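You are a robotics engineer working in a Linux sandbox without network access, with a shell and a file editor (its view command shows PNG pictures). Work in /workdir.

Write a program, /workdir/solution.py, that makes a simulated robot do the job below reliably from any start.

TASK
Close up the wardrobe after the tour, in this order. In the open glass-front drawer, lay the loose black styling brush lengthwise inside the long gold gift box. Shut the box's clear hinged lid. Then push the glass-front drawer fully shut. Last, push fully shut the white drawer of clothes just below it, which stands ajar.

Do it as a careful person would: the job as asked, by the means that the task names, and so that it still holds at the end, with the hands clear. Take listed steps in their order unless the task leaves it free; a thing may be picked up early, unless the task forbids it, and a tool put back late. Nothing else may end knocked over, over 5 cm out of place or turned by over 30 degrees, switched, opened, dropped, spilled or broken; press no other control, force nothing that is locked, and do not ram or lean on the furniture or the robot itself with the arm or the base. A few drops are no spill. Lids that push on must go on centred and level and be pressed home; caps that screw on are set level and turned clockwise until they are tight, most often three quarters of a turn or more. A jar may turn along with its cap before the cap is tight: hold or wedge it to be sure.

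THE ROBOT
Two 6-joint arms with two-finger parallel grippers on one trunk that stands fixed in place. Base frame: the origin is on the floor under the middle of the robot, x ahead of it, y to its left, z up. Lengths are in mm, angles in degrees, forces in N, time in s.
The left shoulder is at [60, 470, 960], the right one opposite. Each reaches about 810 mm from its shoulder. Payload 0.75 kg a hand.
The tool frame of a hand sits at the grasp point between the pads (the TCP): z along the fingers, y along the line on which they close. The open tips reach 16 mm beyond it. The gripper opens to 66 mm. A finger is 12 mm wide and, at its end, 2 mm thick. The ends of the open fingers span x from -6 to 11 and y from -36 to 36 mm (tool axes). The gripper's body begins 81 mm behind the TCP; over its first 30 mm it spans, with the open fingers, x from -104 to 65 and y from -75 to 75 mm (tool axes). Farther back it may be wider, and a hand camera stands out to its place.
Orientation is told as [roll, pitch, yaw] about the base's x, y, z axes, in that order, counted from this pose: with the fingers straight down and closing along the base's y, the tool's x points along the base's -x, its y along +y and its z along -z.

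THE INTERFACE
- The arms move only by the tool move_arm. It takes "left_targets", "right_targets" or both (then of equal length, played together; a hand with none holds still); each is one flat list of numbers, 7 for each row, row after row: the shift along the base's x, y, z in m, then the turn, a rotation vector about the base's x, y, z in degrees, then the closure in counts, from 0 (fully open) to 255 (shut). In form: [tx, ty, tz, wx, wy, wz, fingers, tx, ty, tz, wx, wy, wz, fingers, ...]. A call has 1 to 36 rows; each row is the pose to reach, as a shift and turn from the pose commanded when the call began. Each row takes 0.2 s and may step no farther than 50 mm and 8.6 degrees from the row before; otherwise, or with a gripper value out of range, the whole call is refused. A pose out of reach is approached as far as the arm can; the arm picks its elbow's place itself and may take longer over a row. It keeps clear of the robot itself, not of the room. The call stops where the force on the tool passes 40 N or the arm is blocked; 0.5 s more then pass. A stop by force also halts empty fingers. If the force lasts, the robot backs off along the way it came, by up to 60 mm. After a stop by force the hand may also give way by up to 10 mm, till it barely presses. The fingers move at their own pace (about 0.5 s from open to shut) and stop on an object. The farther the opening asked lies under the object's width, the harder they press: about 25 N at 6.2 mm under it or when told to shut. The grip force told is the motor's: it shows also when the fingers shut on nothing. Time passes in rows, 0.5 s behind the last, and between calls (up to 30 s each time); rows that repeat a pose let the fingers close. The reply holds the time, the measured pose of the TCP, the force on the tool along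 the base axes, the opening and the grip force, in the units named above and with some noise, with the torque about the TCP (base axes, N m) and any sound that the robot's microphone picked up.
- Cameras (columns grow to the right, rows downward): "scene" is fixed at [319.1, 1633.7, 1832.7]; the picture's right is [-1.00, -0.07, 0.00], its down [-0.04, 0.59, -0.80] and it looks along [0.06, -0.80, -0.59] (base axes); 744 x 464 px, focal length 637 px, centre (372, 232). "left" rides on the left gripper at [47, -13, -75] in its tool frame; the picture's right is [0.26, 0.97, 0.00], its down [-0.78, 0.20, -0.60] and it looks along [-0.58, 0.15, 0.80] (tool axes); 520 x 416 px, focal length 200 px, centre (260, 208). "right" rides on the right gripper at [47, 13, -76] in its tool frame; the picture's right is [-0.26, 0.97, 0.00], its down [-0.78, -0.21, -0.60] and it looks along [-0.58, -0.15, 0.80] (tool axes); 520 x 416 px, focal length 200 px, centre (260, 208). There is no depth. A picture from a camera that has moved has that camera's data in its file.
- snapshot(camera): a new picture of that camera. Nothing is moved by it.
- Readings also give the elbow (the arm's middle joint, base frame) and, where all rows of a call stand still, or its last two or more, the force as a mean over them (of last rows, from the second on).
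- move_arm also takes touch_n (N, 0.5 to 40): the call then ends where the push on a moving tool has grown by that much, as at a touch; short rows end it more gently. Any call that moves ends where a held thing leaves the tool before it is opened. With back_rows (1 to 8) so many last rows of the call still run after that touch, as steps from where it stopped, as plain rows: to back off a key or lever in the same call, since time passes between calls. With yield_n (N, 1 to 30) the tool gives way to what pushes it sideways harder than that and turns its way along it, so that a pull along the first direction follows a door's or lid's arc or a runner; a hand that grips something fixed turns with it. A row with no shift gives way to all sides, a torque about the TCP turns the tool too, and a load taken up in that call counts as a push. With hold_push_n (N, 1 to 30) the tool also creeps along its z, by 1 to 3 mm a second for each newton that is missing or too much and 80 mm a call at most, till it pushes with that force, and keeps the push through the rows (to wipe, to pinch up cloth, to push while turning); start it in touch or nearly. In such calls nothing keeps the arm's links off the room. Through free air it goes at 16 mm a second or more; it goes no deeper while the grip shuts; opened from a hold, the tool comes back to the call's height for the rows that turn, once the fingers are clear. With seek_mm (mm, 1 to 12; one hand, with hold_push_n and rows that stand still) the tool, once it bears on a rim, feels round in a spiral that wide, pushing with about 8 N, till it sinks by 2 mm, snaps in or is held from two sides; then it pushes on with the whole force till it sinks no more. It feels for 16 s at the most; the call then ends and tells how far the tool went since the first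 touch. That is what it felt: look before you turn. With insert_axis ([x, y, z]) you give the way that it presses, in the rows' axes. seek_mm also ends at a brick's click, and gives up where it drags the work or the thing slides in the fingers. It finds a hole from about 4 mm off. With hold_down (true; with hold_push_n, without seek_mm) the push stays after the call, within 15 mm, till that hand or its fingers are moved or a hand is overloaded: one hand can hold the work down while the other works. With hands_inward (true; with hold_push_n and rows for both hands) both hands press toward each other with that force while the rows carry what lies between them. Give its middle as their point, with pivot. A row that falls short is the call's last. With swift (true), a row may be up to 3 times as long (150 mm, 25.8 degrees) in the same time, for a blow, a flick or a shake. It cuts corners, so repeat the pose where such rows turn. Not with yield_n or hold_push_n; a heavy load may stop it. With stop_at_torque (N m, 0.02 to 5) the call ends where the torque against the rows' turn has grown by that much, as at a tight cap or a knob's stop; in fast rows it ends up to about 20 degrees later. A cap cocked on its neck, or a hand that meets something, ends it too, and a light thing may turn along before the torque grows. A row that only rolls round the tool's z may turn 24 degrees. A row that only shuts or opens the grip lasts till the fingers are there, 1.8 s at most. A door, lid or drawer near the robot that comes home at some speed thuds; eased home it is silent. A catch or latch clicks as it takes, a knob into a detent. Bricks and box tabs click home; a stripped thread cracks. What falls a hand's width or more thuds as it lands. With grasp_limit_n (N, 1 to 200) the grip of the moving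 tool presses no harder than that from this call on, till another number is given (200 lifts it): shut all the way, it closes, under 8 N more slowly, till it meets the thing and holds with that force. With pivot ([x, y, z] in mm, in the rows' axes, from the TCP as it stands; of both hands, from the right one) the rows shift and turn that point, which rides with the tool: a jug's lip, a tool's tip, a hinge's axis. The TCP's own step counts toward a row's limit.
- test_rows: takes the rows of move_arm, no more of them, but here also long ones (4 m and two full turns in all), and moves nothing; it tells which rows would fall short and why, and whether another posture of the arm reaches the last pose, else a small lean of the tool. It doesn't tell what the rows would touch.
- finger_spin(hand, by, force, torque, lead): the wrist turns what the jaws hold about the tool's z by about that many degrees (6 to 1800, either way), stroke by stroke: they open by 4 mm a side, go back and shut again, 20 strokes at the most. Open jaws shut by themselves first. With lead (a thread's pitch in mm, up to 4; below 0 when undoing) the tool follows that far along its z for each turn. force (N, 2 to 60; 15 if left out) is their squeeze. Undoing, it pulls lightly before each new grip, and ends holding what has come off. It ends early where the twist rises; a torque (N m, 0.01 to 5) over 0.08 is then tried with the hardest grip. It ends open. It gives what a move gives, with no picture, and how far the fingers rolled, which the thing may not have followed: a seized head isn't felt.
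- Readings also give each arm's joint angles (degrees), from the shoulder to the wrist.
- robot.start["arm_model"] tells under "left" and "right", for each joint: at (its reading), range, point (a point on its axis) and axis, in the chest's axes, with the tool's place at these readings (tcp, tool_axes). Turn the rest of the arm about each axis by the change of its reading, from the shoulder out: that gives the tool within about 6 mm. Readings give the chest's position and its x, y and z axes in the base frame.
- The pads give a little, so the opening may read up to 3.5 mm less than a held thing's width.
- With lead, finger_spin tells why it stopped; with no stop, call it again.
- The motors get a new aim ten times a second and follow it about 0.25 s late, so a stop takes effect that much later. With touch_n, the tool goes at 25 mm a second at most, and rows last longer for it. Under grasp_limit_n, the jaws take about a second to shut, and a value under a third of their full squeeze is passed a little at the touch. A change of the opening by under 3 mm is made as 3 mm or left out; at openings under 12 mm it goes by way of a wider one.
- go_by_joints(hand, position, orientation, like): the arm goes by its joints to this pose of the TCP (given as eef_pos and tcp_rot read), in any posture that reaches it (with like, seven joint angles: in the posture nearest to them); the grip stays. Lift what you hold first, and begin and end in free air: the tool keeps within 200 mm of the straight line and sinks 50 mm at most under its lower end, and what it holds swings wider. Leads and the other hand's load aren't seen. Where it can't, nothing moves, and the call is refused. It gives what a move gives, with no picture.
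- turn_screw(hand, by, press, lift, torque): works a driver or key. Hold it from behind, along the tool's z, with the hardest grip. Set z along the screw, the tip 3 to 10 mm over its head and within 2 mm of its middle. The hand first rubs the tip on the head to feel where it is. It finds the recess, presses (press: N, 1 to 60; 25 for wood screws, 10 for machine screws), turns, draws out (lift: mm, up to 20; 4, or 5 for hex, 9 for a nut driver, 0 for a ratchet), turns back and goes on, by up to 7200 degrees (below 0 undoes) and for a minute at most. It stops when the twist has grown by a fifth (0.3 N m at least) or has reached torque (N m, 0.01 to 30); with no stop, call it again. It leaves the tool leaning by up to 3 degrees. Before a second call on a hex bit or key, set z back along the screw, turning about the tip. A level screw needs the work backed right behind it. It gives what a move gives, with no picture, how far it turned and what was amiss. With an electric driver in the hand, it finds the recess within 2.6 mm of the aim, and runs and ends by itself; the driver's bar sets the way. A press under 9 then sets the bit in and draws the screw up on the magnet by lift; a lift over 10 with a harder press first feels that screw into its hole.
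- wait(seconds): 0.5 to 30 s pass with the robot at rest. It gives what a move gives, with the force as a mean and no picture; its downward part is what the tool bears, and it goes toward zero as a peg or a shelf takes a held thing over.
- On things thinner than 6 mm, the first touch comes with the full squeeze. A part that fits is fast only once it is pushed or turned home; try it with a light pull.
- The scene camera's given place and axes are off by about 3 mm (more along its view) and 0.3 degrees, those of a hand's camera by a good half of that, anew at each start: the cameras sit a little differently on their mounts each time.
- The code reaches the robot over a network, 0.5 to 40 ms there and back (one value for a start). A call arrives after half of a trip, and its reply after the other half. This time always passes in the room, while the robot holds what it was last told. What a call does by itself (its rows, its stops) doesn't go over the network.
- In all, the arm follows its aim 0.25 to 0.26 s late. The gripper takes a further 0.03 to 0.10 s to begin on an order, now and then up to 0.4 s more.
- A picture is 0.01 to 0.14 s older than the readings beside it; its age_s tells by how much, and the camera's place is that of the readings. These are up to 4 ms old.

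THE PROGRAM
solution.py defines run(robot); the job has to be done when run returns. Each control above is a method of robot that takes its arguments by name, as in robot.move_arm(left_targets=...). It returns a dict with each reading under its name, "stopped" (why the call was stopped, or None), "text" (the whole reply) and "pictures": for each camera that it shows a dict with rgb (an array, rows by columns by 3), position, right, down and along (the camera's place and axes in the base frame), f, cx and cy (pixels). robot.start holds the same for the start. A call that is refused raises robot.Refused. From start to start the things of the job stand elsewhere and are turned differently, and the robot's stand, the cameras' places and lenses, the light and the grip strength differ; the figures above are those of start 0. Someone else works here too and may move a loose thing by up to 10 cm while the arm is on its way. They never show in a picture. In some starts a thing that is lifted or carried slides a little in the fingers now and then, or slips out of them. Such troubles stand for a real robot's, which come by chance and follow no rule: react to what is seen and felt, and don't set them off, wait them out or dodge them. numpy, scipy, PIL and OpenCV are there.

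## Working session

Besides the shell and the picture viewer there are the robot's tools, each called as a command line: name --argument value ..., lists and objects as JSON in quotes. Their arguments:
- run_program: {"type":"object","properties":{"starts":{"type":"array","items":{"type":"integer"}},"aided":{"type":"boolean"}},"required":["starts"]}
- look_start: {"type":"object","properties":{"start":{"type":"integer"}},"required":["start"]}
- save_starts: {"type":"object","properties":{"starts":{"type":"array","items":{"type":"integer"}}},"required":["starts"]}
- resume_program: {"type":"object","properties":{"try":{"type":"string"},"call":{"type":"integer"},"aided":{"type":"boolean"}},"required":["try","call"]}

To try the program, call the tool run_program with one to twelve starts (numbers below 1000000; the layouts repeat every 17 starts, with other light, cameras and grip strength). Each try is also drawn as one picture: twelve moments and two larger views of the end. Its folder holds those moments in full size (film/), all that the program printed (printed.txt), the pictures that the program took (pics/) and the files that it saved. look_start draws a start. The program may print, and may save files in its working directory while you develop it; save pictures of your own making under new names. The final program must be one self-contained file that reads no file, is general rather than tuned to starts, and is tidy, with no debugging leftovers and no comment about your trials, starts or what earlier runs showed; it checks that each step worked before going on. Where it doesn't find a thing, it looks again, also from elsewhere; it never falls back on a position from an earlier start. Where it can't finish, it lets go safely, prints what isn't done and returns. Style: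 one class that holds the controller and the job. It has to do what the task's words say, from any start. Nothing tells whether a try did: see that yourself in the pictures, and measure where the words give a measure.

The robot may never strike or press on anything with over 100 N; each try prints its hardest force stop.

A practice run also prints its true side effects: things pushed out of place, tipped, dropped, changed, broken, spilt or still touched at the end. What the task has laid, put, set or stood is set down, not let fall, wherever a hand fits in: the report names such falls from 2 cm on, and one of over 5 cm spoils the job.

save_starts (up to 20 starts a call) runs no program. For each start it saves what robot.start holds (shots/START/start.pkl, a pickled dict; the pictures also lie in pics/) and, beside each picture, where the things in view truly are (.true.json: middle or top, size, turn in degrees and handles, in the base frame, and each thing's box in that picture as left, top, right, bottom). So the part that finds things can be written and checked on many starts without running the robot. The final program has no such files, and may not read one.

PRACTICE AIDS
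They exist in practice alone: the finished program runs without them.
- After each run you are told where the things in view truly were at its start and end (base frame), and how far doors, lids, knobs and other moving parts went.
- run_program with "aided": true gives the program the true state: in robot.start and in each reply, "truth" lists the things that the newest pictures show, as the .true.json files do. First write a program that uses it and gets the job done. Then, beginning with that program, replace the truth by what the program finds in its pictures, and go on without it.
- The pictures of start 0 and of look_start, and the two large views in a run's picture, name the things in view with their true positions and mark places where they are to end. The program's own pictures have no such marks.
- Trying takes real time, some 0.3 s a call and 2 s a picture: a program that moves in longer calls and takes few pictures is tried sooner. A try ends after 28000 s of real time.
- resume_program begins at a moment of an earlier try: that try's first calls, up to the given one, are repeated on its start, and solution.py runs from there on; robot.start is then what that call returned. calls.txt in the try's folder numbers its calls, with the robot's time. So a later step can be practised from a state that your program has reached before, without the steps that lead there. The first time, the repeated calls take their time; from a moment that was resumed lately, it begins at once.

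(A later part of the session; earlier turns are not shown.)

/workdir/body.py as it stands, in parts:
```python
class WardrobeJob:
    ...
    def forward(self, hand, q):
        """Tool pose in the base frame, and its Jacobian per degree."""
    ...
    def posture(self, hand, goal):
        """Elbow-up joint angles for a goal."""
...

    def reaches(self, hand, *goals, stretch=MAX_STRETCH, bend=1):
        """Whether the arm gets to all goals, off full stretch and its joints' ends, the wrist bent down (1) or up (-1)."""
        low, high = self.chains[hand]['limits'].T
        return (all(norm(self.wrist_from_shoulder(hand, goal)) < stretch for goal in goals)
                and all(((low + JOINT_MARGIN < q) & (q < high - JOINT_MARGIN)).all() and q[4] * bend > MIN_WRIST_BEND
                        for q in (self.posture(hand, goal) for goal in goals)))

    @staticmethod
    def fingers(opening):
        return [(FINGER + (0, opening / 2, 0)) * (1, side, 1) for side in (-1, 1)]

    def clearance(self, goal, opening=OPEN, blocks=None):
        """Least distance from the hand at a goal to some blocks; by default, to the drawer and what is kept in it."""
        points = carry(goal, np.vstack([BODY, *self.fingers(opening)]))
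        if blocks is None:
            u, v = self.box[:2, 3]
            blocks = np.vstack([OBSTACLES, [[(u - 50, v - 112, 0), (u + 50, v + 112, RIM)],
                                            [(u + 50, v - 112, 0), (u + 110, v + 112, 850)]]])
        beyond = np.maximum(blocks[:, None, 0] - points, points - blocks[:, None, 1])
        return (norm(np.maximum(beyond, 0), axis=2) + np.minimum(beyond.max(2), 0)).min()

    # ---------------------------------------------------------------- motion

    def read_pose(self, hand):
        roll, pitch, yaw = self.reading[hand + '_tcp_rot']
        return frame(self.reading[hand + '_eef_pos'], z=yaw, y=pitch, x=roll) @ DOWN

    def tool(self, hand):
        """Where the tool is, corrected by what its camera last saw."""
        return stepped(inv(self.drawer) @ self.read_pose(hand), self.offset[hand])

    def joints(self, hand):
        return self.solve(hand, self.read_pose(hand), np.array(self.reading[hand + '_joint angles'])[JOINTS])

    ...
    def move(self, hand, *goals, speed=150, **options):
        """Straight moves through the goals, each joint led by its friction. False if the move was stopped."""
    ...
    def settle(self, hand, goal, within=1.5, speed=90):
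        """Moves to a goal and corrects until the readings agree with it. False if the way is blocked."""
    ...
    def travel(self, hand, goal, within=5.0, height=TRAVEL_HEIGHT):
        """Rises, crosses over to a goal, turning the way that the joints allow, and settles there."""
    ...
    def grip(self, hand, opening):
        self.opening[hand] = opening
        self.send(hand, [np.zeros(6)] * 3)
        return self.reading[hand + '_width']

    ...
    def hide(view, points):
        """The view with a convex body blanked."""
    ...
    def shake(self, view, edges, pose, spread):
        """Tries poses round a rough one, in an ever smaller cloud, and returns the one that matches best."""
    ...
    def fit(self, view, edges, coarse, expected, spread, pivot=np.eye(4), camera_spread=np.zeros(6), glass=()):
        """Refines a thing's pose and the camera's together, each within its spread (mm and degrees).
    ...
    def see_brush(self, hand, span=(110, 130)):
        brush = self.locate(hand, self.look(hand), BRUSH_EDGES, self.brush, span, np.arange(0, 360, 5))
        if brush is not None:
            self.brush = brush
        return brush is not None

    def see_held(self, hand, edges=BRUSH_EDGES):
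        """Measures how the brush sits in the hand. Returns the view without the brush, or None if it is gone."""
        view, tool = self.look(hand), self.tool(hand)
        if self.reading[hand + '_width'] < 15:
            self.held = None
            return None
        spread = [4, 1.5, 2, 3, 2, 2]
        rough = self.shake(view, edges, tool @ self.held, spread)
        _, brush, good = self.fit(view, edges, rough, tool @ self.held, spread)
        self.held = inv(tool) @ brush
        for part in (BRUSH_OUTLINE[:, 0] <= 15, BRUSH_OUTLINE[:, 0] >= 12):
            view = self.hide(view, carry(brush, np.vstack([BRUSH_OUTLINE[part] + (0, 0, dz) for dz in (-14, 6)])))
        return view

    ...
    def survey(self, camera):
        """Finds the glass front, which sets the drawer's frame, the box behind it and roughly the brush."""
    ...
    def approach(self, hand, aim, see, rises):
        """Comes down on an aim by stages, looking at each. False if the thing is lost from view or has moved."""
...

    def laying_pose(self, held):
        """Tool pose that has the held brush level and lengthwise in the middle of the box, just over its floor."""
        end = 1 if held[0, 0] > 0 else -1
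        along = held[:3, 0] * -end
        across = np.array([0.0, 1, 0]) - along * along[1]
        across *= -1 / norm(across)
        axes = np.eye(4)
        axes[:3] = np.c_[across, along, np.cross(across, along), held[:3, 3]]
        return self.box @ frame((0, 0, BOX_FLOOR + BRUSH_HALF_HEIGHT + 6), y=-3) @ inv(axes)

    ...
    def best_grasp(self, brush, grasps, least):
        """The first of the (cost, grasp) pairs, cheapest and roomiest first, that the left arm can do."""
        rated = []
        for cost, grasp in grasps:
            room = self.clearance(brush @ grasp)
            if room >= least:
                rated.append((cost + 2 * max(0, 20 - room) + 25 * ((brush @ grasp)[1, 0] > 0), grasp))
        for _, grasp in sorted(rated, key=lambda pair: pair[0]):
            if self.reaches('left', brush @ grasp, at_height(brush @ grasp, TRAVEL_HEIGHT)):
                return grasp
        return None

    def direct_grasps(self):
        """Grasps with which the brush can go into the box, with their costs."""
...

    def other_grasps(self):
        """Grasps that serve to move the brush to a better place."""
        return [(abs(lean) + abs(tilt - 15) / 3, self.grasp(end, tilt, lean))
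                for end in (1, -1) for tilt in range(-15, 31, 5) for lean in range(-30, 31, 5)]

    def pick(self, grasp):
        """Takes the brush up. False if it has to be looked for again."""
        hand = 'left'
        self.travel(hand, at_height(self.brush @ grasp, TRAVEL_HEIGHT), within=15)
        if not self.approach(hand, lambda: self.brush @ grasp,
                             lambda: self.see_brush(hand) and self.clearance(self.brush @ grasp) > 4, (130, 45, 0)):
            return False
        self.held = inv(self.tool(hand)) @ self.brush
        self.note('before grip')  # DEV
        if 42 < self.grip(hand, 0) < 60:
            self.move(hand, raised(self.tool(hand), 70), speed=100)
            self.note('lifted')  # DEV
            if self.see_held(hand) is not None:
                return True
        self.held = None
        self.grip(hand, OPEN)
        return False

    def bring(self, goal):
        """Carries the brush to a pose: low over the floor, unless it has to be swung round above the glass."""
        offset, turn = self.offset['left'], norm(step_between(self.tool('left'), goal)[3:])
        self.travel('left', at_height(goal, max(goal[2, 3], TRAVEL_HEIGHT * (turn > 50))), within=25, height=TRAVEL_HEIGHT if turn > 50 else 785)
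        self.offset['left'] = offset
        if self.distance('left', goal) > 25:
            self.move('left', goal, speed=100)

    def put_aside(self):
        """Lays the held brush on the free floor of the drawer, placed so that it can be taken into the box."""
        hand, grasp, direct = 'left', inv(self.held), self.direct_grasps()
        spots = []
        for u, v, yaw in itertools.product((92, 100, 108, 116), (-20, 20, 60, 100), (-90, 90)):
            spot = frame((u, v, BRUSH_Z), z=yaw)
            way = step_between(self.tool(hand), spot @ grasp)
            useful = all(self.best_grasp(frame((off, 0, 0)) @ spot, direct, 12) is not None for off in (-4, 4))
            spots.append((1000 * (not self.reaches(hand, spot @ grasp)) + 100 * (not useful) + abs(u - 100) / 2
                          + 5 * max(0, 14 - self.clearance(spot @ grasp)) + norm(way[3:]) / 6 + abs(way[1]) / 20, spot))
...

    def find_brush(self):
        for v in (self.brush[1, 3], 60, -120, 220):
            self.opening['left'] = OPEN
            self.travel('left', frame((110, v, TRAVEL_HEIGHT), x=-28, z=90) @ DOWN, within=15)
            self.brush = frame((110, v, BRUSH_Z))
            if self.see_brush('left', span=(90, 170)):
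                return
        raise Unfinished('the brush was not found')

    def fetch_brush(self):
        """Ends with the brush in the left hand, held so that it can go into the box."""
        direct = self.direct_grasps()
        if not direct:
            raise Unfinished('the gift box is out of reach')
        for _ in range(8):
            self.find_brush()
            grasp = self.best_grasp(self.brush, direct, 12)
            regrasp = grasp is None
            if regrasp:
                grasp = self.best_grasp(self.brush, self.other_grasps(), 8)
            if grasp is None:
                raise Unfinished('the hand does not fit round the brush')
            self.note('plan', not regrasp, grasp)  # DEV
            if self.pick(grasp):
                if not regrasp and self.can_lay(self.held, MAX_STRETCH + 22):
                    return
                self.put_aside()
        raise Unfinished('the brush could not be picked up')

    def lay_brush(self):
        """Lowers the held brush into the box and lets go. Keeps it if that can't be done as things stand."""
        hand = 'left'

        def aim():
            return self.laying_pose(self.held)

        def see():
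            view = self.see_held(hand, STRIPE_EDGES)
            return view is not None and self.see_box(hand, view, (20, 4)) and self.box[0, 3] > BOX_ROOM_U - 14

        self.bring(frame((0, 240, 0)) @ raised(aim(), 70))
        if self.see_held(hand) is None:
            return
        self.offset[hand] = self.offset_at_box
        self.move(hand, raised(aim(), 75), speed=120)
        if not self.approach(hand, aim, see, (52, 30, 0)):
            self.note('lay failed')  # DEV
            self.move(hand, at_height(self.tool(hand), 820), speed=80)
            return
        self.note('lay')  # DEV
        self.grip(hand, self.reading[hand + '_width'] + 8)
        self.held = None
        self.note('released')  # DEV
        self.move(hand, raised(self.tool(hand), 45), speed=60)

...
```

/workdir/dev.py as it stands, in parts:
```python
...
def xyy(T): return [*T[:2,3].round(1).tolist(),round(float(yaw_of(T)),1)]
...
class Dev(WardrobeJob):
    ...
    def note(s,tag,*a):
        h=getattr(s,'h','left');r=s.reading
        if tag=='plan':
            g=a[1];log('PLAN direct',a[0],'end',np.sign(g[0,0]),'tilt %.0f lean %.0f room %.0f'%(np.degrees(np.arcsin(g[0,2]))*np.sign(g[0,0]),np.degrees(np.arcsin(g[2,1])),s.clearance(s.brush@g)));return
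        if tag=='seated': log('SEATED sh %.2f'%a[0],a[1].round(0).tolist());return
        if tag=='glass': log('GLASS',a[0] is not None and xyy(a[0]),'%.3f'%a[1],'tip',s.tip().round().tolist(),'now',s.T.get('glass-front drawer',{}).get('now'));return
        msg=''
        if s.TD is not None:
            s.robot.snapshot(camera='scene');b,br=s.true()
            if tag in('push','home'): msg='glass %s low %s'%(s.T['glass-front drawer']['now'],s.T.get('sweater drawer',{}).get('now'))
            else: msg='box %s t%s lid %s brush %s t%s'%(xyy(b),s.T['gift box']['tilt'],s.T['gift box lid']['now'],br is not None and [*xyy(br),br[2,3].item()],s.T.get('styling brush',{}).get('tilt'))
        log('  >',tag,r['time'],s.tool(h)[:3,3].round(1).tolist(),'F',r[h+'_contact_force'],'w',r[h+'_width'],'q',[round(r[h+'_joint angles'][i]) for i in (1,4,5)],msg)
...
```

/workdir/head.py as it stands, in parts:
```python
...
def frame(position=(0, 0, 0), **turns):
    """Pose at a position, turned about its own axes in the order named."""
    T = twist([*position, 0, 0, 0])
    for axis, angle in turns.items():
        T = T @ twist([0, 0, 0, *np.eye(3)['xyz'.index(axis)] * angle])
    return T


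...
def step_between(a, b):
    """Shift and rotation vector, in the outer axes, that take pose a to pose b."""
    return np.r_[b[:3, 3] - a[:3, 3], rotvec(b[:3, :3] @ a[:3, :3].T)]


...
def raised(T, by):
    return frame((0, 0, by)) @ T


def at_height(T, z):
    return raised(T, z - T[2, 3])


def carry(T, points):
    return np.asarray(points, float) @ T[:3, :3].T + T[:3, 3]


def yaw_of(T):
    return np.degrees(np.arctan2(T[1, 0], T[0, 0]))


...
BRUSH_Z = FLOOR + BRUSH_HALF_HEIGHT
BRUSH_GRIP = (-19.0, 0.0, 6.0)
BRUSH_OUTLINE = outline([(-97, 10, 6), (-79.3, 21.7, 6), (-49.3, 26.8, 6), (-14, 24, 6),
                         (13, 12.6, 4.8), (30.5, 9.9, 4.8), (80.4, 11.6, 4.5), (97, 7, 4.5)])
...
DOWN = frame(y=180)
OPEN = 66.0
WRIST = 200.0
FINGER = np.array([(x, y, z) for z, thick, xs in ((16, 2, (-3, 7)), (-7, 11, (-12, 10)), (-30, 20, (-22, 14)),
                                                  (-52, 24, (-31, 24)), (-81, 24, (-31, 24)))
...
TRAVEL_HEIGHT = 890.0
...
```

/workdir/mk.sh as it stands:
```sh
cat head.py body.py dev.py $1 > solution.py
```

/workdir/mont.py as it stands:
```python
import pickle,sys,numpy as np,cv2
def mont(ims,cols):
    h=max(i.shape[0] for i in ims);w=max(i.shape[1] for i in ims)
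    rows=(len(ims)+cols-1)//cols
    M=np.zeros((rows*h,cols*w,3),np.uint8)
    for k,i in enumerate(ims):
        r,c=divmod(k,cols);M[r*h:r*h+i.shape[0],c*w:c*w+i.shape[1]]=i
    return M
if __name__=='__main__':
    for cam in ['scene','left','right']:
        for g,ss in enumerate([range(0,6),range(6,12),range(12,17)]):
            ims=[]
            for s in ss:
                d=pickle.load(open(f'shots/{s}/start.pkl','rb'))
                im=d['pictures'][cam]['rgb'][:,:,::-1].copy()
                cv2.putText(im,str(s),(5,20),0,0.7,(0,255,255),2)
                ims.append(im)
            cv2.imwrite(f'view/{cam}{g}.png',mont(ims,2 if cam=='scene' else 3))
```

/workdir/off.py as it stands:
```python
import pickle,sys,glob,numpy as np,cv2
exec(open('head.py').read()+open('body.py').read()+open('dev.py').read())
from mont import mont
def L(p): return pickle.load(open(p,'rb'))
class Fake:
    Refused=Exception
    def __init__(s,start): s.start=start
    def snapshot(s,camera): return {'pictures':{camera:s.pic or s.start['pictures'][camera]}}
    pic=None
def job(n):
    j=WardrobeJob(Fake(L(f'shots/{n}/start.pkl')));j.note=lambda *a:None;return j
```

```bash
cd /workdir && python - <<'E'
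s=open('body.py').read()
def rep(a,b,cnt=1):
    global s
    assert s.count(a)>=1,a
    s=s.replace(a,b)
def block(a,b,new):
    global s
    i=s.index(a);k=s.index(b,i);s=s[:i]+new+s[k:]
block('    @staticmethod\n    def grasp(end','    def laying_pose','''    @staticmethod
    def grasp(end, tilt, lean, place=BRUSH_HEAD):
        """Tool pose on the brush; with end 1 the hand's camera is on the handle's side."""
        return frame(place, z=90 * end, y=lean, x=-tilt) @ frame(z=90) @ DOWN @ frame((-2, 0, -7))

    @staticmethod
    def gape(grasp):
        """How wide the fingers open for a grasp: fully for the head, less for the neck."""
        return OPEN if grasp[0, 3] < 0 else 42.0

    def room(self, brush, grasp):
        return self.clearance(brush @ grasp, self.gape(grasp))

''')
rep("room = self.clearance(brush @ grasp)\n","room = self.room(brush, grasp)\n")
block('    def other_grasps','    def find_brush','''    def other_grasps(self):
        """Grasps that serve to move the brush to a better place."""
        return [(extra + abs(lean) + abs(tilt - 15) / 3, self.grasp(end, tilt, lean, place))
                for place, extra, most in ((BRUSH_HEAD, 0, 15), (BRUSH_NECK, 10, 35))
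                for end in (1, -1) for tilt in range(-30, 31, 6) for lean in range(-most, most + 1, 5)]

    def pick(self, grasp):
        """Takes the brush up. False if it has to be looked for again."""
        hand = 'left'
        self.opening[hand] = self.gape(grasp)
        self.travel(hand, at_height(self.brush @ grasp, TRAVEL_HEIGHT), within=15)
        if not self.approach(hand, lambda: self.brush @ grasp,
                             lambda: self.see_brush(hand) and self.room(self.brush, grasp) > 2, (130, 45, 0)):
            return False
        self.held = inv(self.tool(hand)) @ self.brush
        self.note('before grip')  # DEV
        if self.grip(hand, 0) > EMPTY:
            self.move(hand, raised(self.tool(hand), CARRY), speed=80)
            self.note('lifted')  # DEV
        if self.see_held(hand) is None:
            self.grip(hand, self.gape(grasp))
        return self.held is not None

    def bring(self, goal):
        """Carries the brush to a pose, keeping low unless it has to be swung round above the glass. False if it is lost."""
        hand, now, offset = 'left', self.tool('left'), self.offset['left']
        halfway = inv(self.drawer) @ self.forward(hand, (self.joints(hand) + self.posture(hand, goal)) / 2)[0]
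        if abs(step_between(now, halfway)[5]) + abs(step_between(halfway, goal)[5]) > 95:
            self.travel(hand, at_height(goal, TRAVEL_HEIGHT), within=25)
            self.offset[hand] = offset
        if self.reading[hand + '_width'] > EMPTY:
            self.move(hand, at_height(goal, max(goal[2, 3], self.tool(hand)[2, 3])), goal, speed=110)
        return self.see_held(hand) is not None

    def free_spot(self):
        """A place on the drawer's floor where the held brush can be laid, and from which it can be taken into the box."""
        grasp, direct, spots = inv(self.held), self.direct_grasps(), []
        for u, v, yaw in itertools.product((75, 92, 100, 108, 116), (-20, 20, 60, 100), (-90, 90)):
            level = frame((u, v, BRUSH_Z), z=yaw)
            useful = all(self.best_grasp(frame((off, 0, 0)) @ level, direct, 12) is not None for off in (-4, 4))
            for roll in range(-20, 21, 10):
                spot = raised(level @ frame(x=roll), abs(roll) / 6)
                way = step_between(self.tool('left'), spot @ grasp)
                spots.append((1000 * (not self.reaches('left', spot @ grasp)) + 100 * (not useful) + abs(u - 100) / 2 + abs(roll)
                              + max(0, 18 - self.room(spot, grasp)) ** 2 + abs(way[5]) / 3 + abs(way[1]) / 20, spot))
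        return min(spots, key=lambda entry: entry[0])[1]

    def put_aside(self):
        hand, grasp, spot = 'left', inv(self.held), self.free_spot()
        if self.bring(raised(spot @ grasp, CARRY)):
            self.settle(hand, raised(spot @ inv(self.held), 3), within=3, speed=50)
        self.note('aside')  # DEV
        self.grip(hand, self.gape(grasp))
        self.held, self.brush = None, spot
        self.move(hand, raised(self.tool(hand), 90), speed=100)

''')
rep('''        if self.reading[hand + '_width'] < 15:
            self.held = None''','''        self.brush = tool @ self.held
        if self.reading[hand + '_width'] < EMPTY:
            self.held = None''')
rep('''        rough = self.shake(view, edges, tool @ self.held, spread)
        _, brush, good = self.fit(view, edges, rough, tool @ self.held, spread)
        self.held = inv(tool) @ brush
''','''        _, self.brush, _ = self.fit(view, edges, self.shake(view, edges, self.brush, spread), self.brush, spread)
        self.held = inv(tool) @ self.brush
''')
rep("view = self.hide(view, carry(brush, np.vstack","view = self.hide(view, carry(self.brush, np.vstack")
rep('''        self.bring(frame((0, 240, 0)) @ raised(aim(), 70))
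        if self.see_held(hand) is None:
            return
        self.offset[hand] = self.offset_at_box
        self.move(hand, raised(aim(), 75), speed=120)
''','''        if not self.bring(before @ aim()):
            return
        self.offset[hand] = self.offset_at_box
        if self.move(hand, before @ raised(aim(), 65), speed=100):
            self.move(hand, raised(aim(), 65), speed=120)
''')
rep('''        hand = 'left'

        def aim():
            return self.laying_pose''','''        hand, before = 'left', frame((np.clip(100 - self.box[0, 3], -25, 5), 245, 0))

        def aim():
            return self.laying_pose''')
open('body.py','w').write(s)
h=open('head.py').read().replace('BRUSH_GRIP = (-19.0, 0.0, 6.0)\n','BRUSH_HEAD = (-21.0, 0.0, 6.0)\nBRUSH_NECK = (22.0, 0.0, 5.0)\nCARRY = 22.0\n').replace('WRIST = 200.0\n','EMPTY = 14.0\nWRIST = 200.0\n');open('head.py','w').write(h)
d=open('dev.py').read().replace("'tilt %.0f lean %.0f room %.0f'%(","'x %.0f tilt %.0f lean %.0f room %.0f'%(g[0,3],").replace("s.clearance(s.brush@g)","s.room(s.brush,g)");open('dev.py','w').write(d)
E
cat > t3.py <<'E'
from off import *
import time
for n in map(int,sys.argv[1:]):
    j=job(n);j.survey('scene');j.box[0,3]=95;yaw=yaw_of(j.brush);u0,v0=j.brush[:2,3]
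    dg=j.direct_grasps();og=j.other_grasps();print('layout',n,xyy(j.brush));t0=time.time();c=0
    for v in (v0-90,v0,v0+90):
        row=[]
        for u in range(42,170,12):
            b=frame((u,v,705),z=yaw);o=carry(b,BRUSH_OUTLINE)
            if o[:,0].min()<14 or o[:,0].max()>190: row.append('       .');continue
            g=j.best_grasp(b,dg,12);k='D';c+=1
            if g is None: g=j.best_grasp(b,og,8);k='h'
            if g is None: row.append('    NONE');continue
            if g[0,3]>0:k='n'
            row.append('%s%+3.0f/%2.0f'%(k,np.degrees(np.arcsin(g[2,1])),j.room(b,g))+' ')
        print('%4d'%v,' '.join(r.rjust(8) for r in row))
    print((time.time()-t0)/c)
E
python t3.py 0 3 4 5 8 11 14 15
```

```text
layout 0 [93.0, 50.0, -102.0]
 -40        . h+15/ 8  D +9/14  D +3/16  D -0/18  D -6/19  D +3/17  D +9/14  n-10/20  n-15/15         .
  50        . h+15/ 8  D +9/14  D +3/16  D -0/18  D -6/19  D +3/20  D +9/14  n-15/19  n-25/15         .
 140        . h+15/ 8  D +9/14  D +3/15  D -0/18  D -6/19  D +3/20  D +9/14  n-15/19  n-25/15         .
0.029639650274206092
layout 3 [119.0, 116.0, 108.0]
  26        . h+15/10  D -6/14  D +3/14  D +9/15  h -0/22  h -0/15  n -0/24  n -0/17         .        .
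 116        . h+15/10  D -6/15  D -0/15  D +6/19  D +9/13  h -0/18  n -0/24  n -0/17         .        .
 206        . h+15/10  D -6/15  D -0/15  D +6/19  D +9/13  h -0/11      NONE     NONE        .        .
0.03695804874102274
layout 4 [97.0, 58.0, -72.0]
 -32        .        . n+15/16  D -6/14  D -0/15  D +9/15  D +6/20  D -0/20  h -5/11      NONE        .
  58        .        . n+15/17  D -9/17  D -0/16  D +9/15  D +6/20  D -0/20  D -6/13      NONE        .
 148        .        . n+15/17  D -9/17  D -0/16  D +3/21  D +9/16  D -6/14  D -9/12      NONE        .
0.02657066782315572
layout 5 [129.0, -18.0, -90.0]
-108     NONE n+25/15  h+15/12  D +9/12  D +3/15  D -3/18  D -6/15  n -5/22  n-15/18  n-20/10      NONE
 -18     NONE n+25/15  h+15/12  D +9/12  D +6/18  D -0/20  D -3/19  n -5/22  n-15/19  n-25/13      NONE
  72     NONE n+25/15  h+15/12  D +9/12  D +6/18  D -0/20  D -3/19  D -9/13  n-10/16  n-25/13      NONE
0.043219927585486206
layout 8 [75.0, 44.0, -96.0]
 -46     NONE n+25/13  h+15/16  D +9/17  D -0/17  D -3/21  D -9/16  D +9/12  n-15/19  n-15/ 9         .
  44     NONE n+25/13  h+15/16  D +9/17  D -0/17  D -3/21  D -9/16  D +9/12  n-10/16  n-25/15         .
 134     NONE n+25/13  h+15/16  D +9/17  D -0/17  D -3/21  D -9/16  D +9/15  n-10/17  n-25/15         .
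0.038011479377746585
layout 11 [123.0, 88.0, 84.0]
  -2        . n+20/14  h+15/13  h+10/16  D -9/12  D -3/17  D +6/16  n -5/20  n-15/16  n-25/11      NONE
  88        . n+20/14  h+15/13  h+10/16  D -9/12  D -3/17  D +6/16  n -5/20  n-10/12  n-25/11      NONE
 178        . n+20/14  h+15/13  h+10/16  D -9/12  D -3/17  D +6/17  D +9/17  n-10/13  n-20/10      NONE
0.043434643745422365
layout 14 [117.0, 2.0, -102.0]
 -88        . h+15/ 8  D +9/14  D +3/15  D -6/15  D -9/12  n -0/22  n -5/19  n-10/20  n-20/17         .
   2        . h+15/ 8  D +9/14  D +3/16  D -3/17  D -6/18  n -0/21  n -5/21  n-10/20  n-15/15         .
  92        . h+15/ 8  D +9/14  h +5/17  D -3/12  D -3/12  n -0/24  n +0/20  n-10/20  n-25/16         .
0.039049899136578595
layout 15 [83.0, 62.0, -90.0]
 -28     NONE n+25/15  h+15/12  D +9/12  D +6/18  D -0/20  D -3/19  D +9/13  n-15/19  n-25/13      NONE
  62     NONE n+25/15  h+15/12  D +9/12  D +6/18  D -0/20  D -3/19  D -9/13  n -5/12  n-25/13      NONE
 152     NONE n+25/15  h+15/12  D +9/12  D +3/15  D -0/18  D -0/15  D -9/13  n-10/14  n-20/11      NONE
0.0422879493597782
```

```bash
cd /workdir && sed -i 's/self.best_grasp(self.brush, self.other_grasps(), 8)/self.best_grasp(self.brush, self.other_grasps(), 3)/; s/self.room(self.brush, grasp) > 2, (130/self.room(self.brush, grasp) > 0, (130/' body.py && python t3.py 3 4 5 | cut -c1-110 && sh mk.sh
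```

```text
layout 3 [119.0, 116.0, 108.0]
  26        . h+15/10  D -6/14  D +3/14  D +9/15  h -0/22  h -0/15  n -0/24  n -0/17         .        .
 116        . h+15/10  D -6/15  D -0/15  D +6/19  D +9/13  h -0/18  n -0/24  n -0/17         .        .
 206        . h+15/10  D -6/15  D -0/15  D +6/19  D +9/13  h -0/11      NONE     NONE        .        .
0.037709991137186684
layout 4 [97.0, 58.0, -72.0]
 -32        .        . n+15/16  D -6/14  D -0/15  D +9/15  D +6/20  D -0/20  h -5/11      NONE        .
  58        .        . n+15/17  D -9/17  D -0/16  D +9/15  D +6/20  D -0/20  D -6/13      NONE        .
 148        .        . n+15/17  D -9/17  D -0/16  D +3/21  D +9/16  D -6/14  D -9/12      NONE        .
0.027288695176442463
layout 5 [129.0, -18.0, -90.0]
-108     NONE n+25/15  h+15/12  D +9/12  D +3/15  D -3/18  D -6/15  n -5/22  n-15/18  n-20/10      NONE
 -18     NONE n+25/15  h+15/12  D +9/12  D +6/18  D -0/20  D -3/19  n -5/22  n-15/19  n-25/13      NONE
  72     NONE n+25/15  h+15/12  D +9/12  D +6/18  D -0/20  D -3/19  D -9/13  n-10/16  n-25/13      NONE
0.04738563479799213
```

run_program --starts '[21,24,32,22,28]' --aided true

```text
start 21: the program ran to its end; ended at 188 s after 132 calls; force stops 5, the hardest at 57 N; side effects: none; picture: runs/019_start21/film.png
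truly, at the start (base frame, mm): styling brush middle [372.0, 362.0, 705.0], turned -79.0 degrees; gift box middle [315.0, -35.0, 717.0], turned -94.0 degrees; gift box lid middle [378.0, -40.0, 794.0], turned to 110.0 degrees (shut 0.0, open 130.0); glass-front drawer middle [556.0, 284.0, 709.0], slid to 360.0 (shut 0.0, open 420.0); battery case middle [505.0, 152.0, 728.0], turned -93.0 degrees; mascara tube middle [326.0, 92.0, 694.0], turned -93.0 degrees; microphone case middle [572.0, 493.0, 781.0], turned -90.0 degrees; headphones middle [576.0, -63.0, 722.0], turned -94.0 degrees; memory card case middle [452.0, 571.0, 708.0], turned -94.0 degrees
truly, at the end (base frame, mm): styling brush middle [705.0, -61.0, 725.0], turned 87.0 degrees; gift box middle [699.0, -60.0, 717.0], turned -93.0 degrees; gift box lid middle [698.0, -61.0, 749.0], turned to -0.0 degrees (shut 0.0, open 130.0); glass-front drawer middle [915.0, 260.0, 709.0], slid to 0.0 (shut 0.0, open 420.0); sweater drawer middle [877.0, 263.0, 523.0], slid to 0.0 (shut 0.0, open 420.0); filter wallet middle [723.0, 647.0, 689.0], turned -94.0 degrees; memory card case middle [811.0, 548.0, 708.0], turned -94.0 degrees; power bank middle [824.0, 684.0, 728.0], turned -94.0 degrees; sock drawer middle [877.0, 263.0, 912.0], slid to 0.0 (shut 0.0, open 420.0); striped top middle [889.0, 470.0, 595.0], its own corners (two of the hem, then the upper outer ends) [[679.0, 722.0, 583.0], [649.0, 233.0, 607.0], [1094.0, 289.0, 586.0], [1113.0, 621.0, 587.0]], the middle of its top edge [1084.0, 457.0, 586.0], 90% lying open; microphone case middle [931.0, 470.0, 781.0], turned -90.0 degrees
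truly, parts that move: gift box lid turns from 0 (shut) to 130 (open) degrees: 110 at the start, -0 to 130 on the way, -0 at the end; glass-front drawer slides from 0 (shut) to 420 (open) mm: 360 at the start, -0 to 360 on the way, 0 at the end; sock drawer slides from 0 (shut) to 420 (open) mm: 0 at the start, 0 to 0 on the way, 0 at the end; sweater drawer slides from 0 (shut) to 420 (open) mm: 90 at the start, -0 to 90 on the way, 0 at the end; loungewear drawer slides from 0 (shut) to 420 (open) mm: 0 at the start, 0 to 0 on the way, 0 at the end
PLAN direct True end -1.0 x -16 tilt 25 lean -0 room 17

start 24: the program ran to its end; ended at 154 s after 119 calls; force stops 5, the hardest at 46 N; side effects: none; picture: runs/019_start24/film.png
truly, at the start (base frame, mm): styling brush middle [298.0, 311.0, 705.0], turned 121.0 degrees; gift box middle [336.0, -88.0, 717.0], turned -84.0 degrees; gift box lid middle [399.0, -82.0, 794.0], turned to 110.0 degrees (shut 0.0, open 130.0); glass-front drawer middle [517.0, 268.0, 709.0], slid to 360.0 (shut 0.0, open 420.0); mascara tube middle [324.0, 39.0, 694.0], turned -83.0 degrees; battery case middle [490.0, 129.0, 728.0], turned -83.0 degrees; headphones middle [598.0, -70.0, 722.0], turned -84.0 degrees; microphone case middle [496.0, 477.0, 781.0], turned -80.0 degrees; camera middle [650.0, 182.0, 730.0], turned -74.0 degrees; memory card case middle [363.0, 532.0, 708.0], turned -84.0 degrees
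truly, at the end (base frame, mm): styling brush middle [714.0, -43.0, 725.0], turned -84.0 degrees; gift box middle [712.0, -44.0, 717.0], turned -84.0 degrees; gift box lid middle [712.0, -46.0, 749.0], turned to -0.0 degrees (shut 0.0, open 130.0); glass-front drawer middle [874.0, 308.0, 709.0], slid to -0.0 (shut 0.0, open 420.0); sweater drawer middle [836.0, 304.0, 523.0], slid to 0.0 (shut 0.0, open 420.0); filter wallet middle [617.0, 655.0, 689.0], turned -84.0 degrees; rolled socks middle [748.0, 566.0, 905.0], turned -69.0 degrees; rolled socks middle [760.0, 456.0, 905.0], turned -62.0 degrees; rolled socks middle [735.0, 675.0, 905.0], turned -76.0 degrees; power bank middle [710.0, 709.0, 728.0], turned -84.0 degrees; rolled socks middle [772.0, 347.0, 905.0], turned -55.0 degrees; striped top middle [811.0, 510.0, 595.0], its own corners (two of the hem, then the upper outer ends) [[559.0, 722.0, 583.0], [617.0, 234.0, 607.0], [1045.0, 368.0, 586.0], [1005.0, 698.0, 587.0]], the middle of its top edge [1006.0, 531.0, 586.0], 90% lying open; microphone case middle [853.0, 517.0, 781.0], turned -80.0 degrees
truly, parts that move: gift box lid turns from 0 (shut) to 130 (open) degrees: 110 at the start, 0 to 130 on the way, -0 at the end; glass-front drawer slides from 0 (shut) to 420 (open) mm: 360 at the start, -0 to 360 on the way, -0 at the end; sock drawer slides from 0 (shut) to 420 (open) mm: 0 at the start, 0 to 0 on the way, 0 at the end; sweater drawer slides from 0 (shut) to 420 (open) mm: 90 at the start, -0 to 90 on the way, 0 at the end; loungewear drawer slides from 0 (shut) to 420 (open) mm: 0 at the start, 0 to 0 on the way, 0 at the end
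PLAN direct True end 1.0 x -26 tilt 25 lean -0 room 17

start 32: the program ran to its end; ended at 134 s after 104 calls; force stops 5, the hardest at 48 N; side effects: none; picture: runs/019_start32/film.png
truly, at the start (base frame, mm): styling brush middle [324.0, 340.0, 705.0], turned -87.0 degrees; gift box middle [341.0, -52.0, 717.0], turned -85.0 degrees; gift box lid middle [405.0, -48.0, 794.0], turned to 110.0 degrees (shut 0.0, open 130.0); glass-front drawer middle [529.0, 300.0, 709.0], slid to 360.0 (shut 0.0, open 420.0); sweater drawer middle [760.0, 322.0, 523.0], slid to 90.0 (shut 0.0, open 420.0); mascara tube middle [332.0, 75.0, 694.0], turned -84.0 degrees; rolled socks middle [677.0, 364.0, 905.0], turned -84.0 degrees; headphones middle [604.0, -39.0, 722.0], turned -85.0 degrees; battery case middle [499.0, 162.0, 728.0], turned -84.0 degrees; rolled belt middle [703.0, 186.0, 899.0], turned -85.0 degrees; microphone case middle [512.0, 510.0, 781.0], turned -81.0 degrees; camera middle [660.0, 212.0, 730.0], turned -75.0 degrees
truly, at the end (base frame, mm): styling brush middle [709.0, -14.0, 725.0], turned -89.0 degrees; gift box middle [703.0, -12.0, 717.0], turned -86.0 degrees; gift box lid middle [703.0, -13.0, 749.0], turned to -0.0 degrees (shut 0.0, open 130.0); glass-front drawer middle [887.0, 334.0, 709.0], slid to -0.0 (shut 0.0, open 420.0); sweater drawer middle [849.0, 330.0, 523.0], slid to 0.0 (shut 0.0, open 420.0); rolled socks middle [677.0, 364.0, 905.0], turned -84.0 degrees; filter wallet middle [637.0, 685.0, 689.0], turned -85.0 degrees; memory card case middle [739.0, 601.0, 708.0], turned -85.0 degrees; rolled belt middle [703.0, 186.0, 899.0], turned -85.0 degrees; power bank middle [731.0, 738.0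, 728.0], turned -85.0 degrees; striped top middle [828.0, 537.0, 595.0], its own corners (two of the hem, then the upper outer ends) [[581.0, 753.0, 583.0], [629.0, 264.0, 607.0], [1059.0, 390.0, 586.0], [1026.0, 721.0, 586.0]], the middle of its top edge [1023.0, 554.0, 586.0], 90% lying open; microphone case middle [870.0, 543.0, 781.0], turned -81.0 degrees; sock drawer middle [849.0, 330.0, 912.0], slid to 0.0 (shut 0.0, open 420.0)
truly, parts that move: gift box lid turns from 0 (shut) to 130 (open) degrees: 110 at the start, -0 to 130 on the way, -0 at the end; glass-front drawer slides from 0 (shut) to 420 (open) mm: 360 at the start, -0 to 360.1 on the way, -0 at the end; sweater drawer slides from 0 (shut) to 420 (open) mm: 90 at the start, -0 to 90 on the way, 0 at the end; sock drawer slides from 0 (shut) to 420 (open) mm: 0 at the start, 0 to 0 on the way, 0 at the end; loungewear drawer slides from 0 (shut) to 420 (open) mm: 0 at the start, 0 to 0 on the way, 0 at the end
PLAN direct True end 1.0 x -26 tilt 25 lean 9 room 13

start 22: the program ran to its end; ended at 153 s after 131 calls; force stops 4, the hardest at 58 N; side effects: none; picture: runs/019_start22/film.png
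truly, at the start (base frame, mm): styling brush middle [375.0, 210.0, 705.0], turned -89.0 degrees; gift box middle [329.0, -141.0, 717.0], turned -87.0 degrees; gift box lid middle [392.0, -139.0, 794.0], turned to 110.0 degrees (shut 0.0, open 130.0); glass-front drawer middle [533.0, 203.0, 709.0], slid to 360.0 (shut 0.0, open 420.0); mascara tube middle [325.0, -13.0, 694.0], turned -86.0 degrees; headphones middle [591.0, -140.0, 722.0], turned -87.0 degrees; battery case middle [497.0, 66.0, 728.0], turned -86.0 degrees; rolled socks middle [683.0, 260.0, 905.0], turned -86.0 degrees; microphone case middle [526.0, 413.0, 781.0], turned -83.0 degrees; rolled belt middle [701.0, 80.0, 899.0], turned -87.0 degrees
truly, at the end (base frame, mm): styling brush middle [719.0, -122.0, 725.0], turned -87.0 degrees; gift box middle [716.0, -121.0, 717.0], turned -87.0 degrees; gift box lid middle [715.0, -123.0, 749.0], turned to -0.0 degrees (shut 0.0, open 130.0); glass-front drawer middle [892.0, 219.0, 709.0], slid to -0.0 (shut 0.0, open 420.0); sweater drawer middle [854.0, 217.0, 523.0], slid to 0.0 (shut 0.0, open 420.0); rolled socks middle [678.0, 369.0, 905.0], turned -93.0 degrees; filter wallet middle [659.0, 582.0, 689.0], turned -87.0 degrees; rolled socks middle [683.0, 260.0, 905.0], turned -86.0 degrees; memory card case middle [758.0, 493.0, 708.0], turned -87.0 degrees; rolled socks middle [788.0, 375.0, 905.0], turned -65.0 degrees; power bank middle [755.0, 630.0, 728.0], turned -87.0 degrees; rolled socks middle [793.0, 265.0, 905.0], turned -58.0 degrees; striped top middle [843.0, 425.0, 595.0], its own corners (two of the hem, then the upper outer ends) [[607.0, 653.0, 583.0], [631.0, 162.0, 607.0], [1067.0, 267.0, 586.0], [1050.0, 600.0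, 587.0]], the middle of its top edge [1039.0, 433.0, 586.0], 90% lying open; microphone case middle [886.0, 429.0, 781.0], turned -83.0 degrees
truly, parts that move: gift box lid turns from 0 (shut) to 130 (open) degrees: 110 at the start, -0 to 130 on the way, -0 at the end; glass-front drawer slides from 0 (shut) to 420 (open) mm: 360 at the start, -0 to 360 on the way, -0 at the end; sock drawer slides from 0 (shut) to 420 (open) mm: 0 at the start, 0 to 0 on the way, 0 at the end; sweater drawer slides from 0 (shut) to 420 (open) mm: 90 at the start, -0 to 90 on the way, 0 at the end
PLAN direct False end 1.0 x 19 tilt 12 lean -0 room 20
PLAN direct True end 1.0 x -26 tilt 30 lean -3 room 18

start 28: the program ran to its end; ended at 150 s after 125 calls; force stops 6, the hardest at 47 N; side effects: none; picture: runs/019_start28/film.png
truly, at the start (base frame, mm): styling brush middle [367.0, 297.0, 705.0], turned 92.0 degrees; gift box middle [391.0, -131.0, 717.0], turned -84.0 degrees; gift box lid middle [455.0, -125.0, 793.0], turned to 111.2 degrees (shut 0.0, open 130.0); glass-front drawer middle [537.0, 228.0, 709.0], slid to 360.0 (shut 0.0, open 420.0); mascara tube middle [346.0, -2.0, 694.0], turned -82.0 degrees; battery case middle [511.0, 89.0, 728.0], turned -82.0 degrees; headphones middle [620.0, -109.0, 722.0], turned -83.0 degrees; microphone case middle [514.0, 437.0, 781.0], turned -79.0 degrees; camera middle [670.0, 143.0, 730.0], turned -73.0 degrees; memory card case middle [382.0, 491.0, 708.0], turned -83.0 degrees; ring light case middle [583.0, 450.0, 723.0], turned -83.0 degrees
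truly, at the end (base frame, mm): styling brush middle [734.0, -78.0, 725.0], turned -84.0 degrees; gift box middle [726.0, -80.0, 717.0], turned -85.0 degrees; gift box lid middle [726.0, -81.0, 749.0], turned to -0.0 degrees (shut 0.0, open 130.0); glass-front drawer middle [894.0, 271.0, 709.0], slid to -0.0 (shut 0.0, open 420.0); sweater drawer middle [856.0, 267.0, 523.0], slid to 0.0 (shut 0.0, open 420.0); filter wallet middle [635.0, 616.0, 689.0], turned -83.0 degrees; memory card case middle [739.0, 535.0, 708.0], turned -83.0 degrees; power bank middle [727.0, 671.0, 728.0], turned -83.0 degrees; striped top middle [830.0, 472.0, 595.0], its own corners (two of the hem, then the upper outer ends) [[577.0, 682.0, 583.0], [638.0, 195.0, 607.0], [1064.0, 332.0, 586.0], [1023.0, 662.0, 587.0]], the middle of its top edge [1024.0, 495.0, 586.0], 90% lying open; microphone case middle [872.0, 480.0, 781.0], turned -79.0 degrees
truly, parts that move: gift box lid turns from 0 (shut) to 130 (open) degrees: 111.2 at the start, -0 to 130 on the way, -0 at the end; glass-front drawer slides from 0 (shut) to 420 (open) mm: 360 at the start, -0 to 360.1 on the way, -0 at the end; sock drawer slides from 0 (shut) to 420 (open) mm: 0 at the start, 0 to 0 on the way, 0 at the end; sweater drawer slides from 0 (shut) to 420 (open) mm: 90 at the start, -0 to 90 on the way, 0 at the end
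PLAN direct False end -1.0 x -19 tilt -0 lean -10 room 20
PLAN direct True end 1.0 x -27 tilt 35 lean -0 room 15
```

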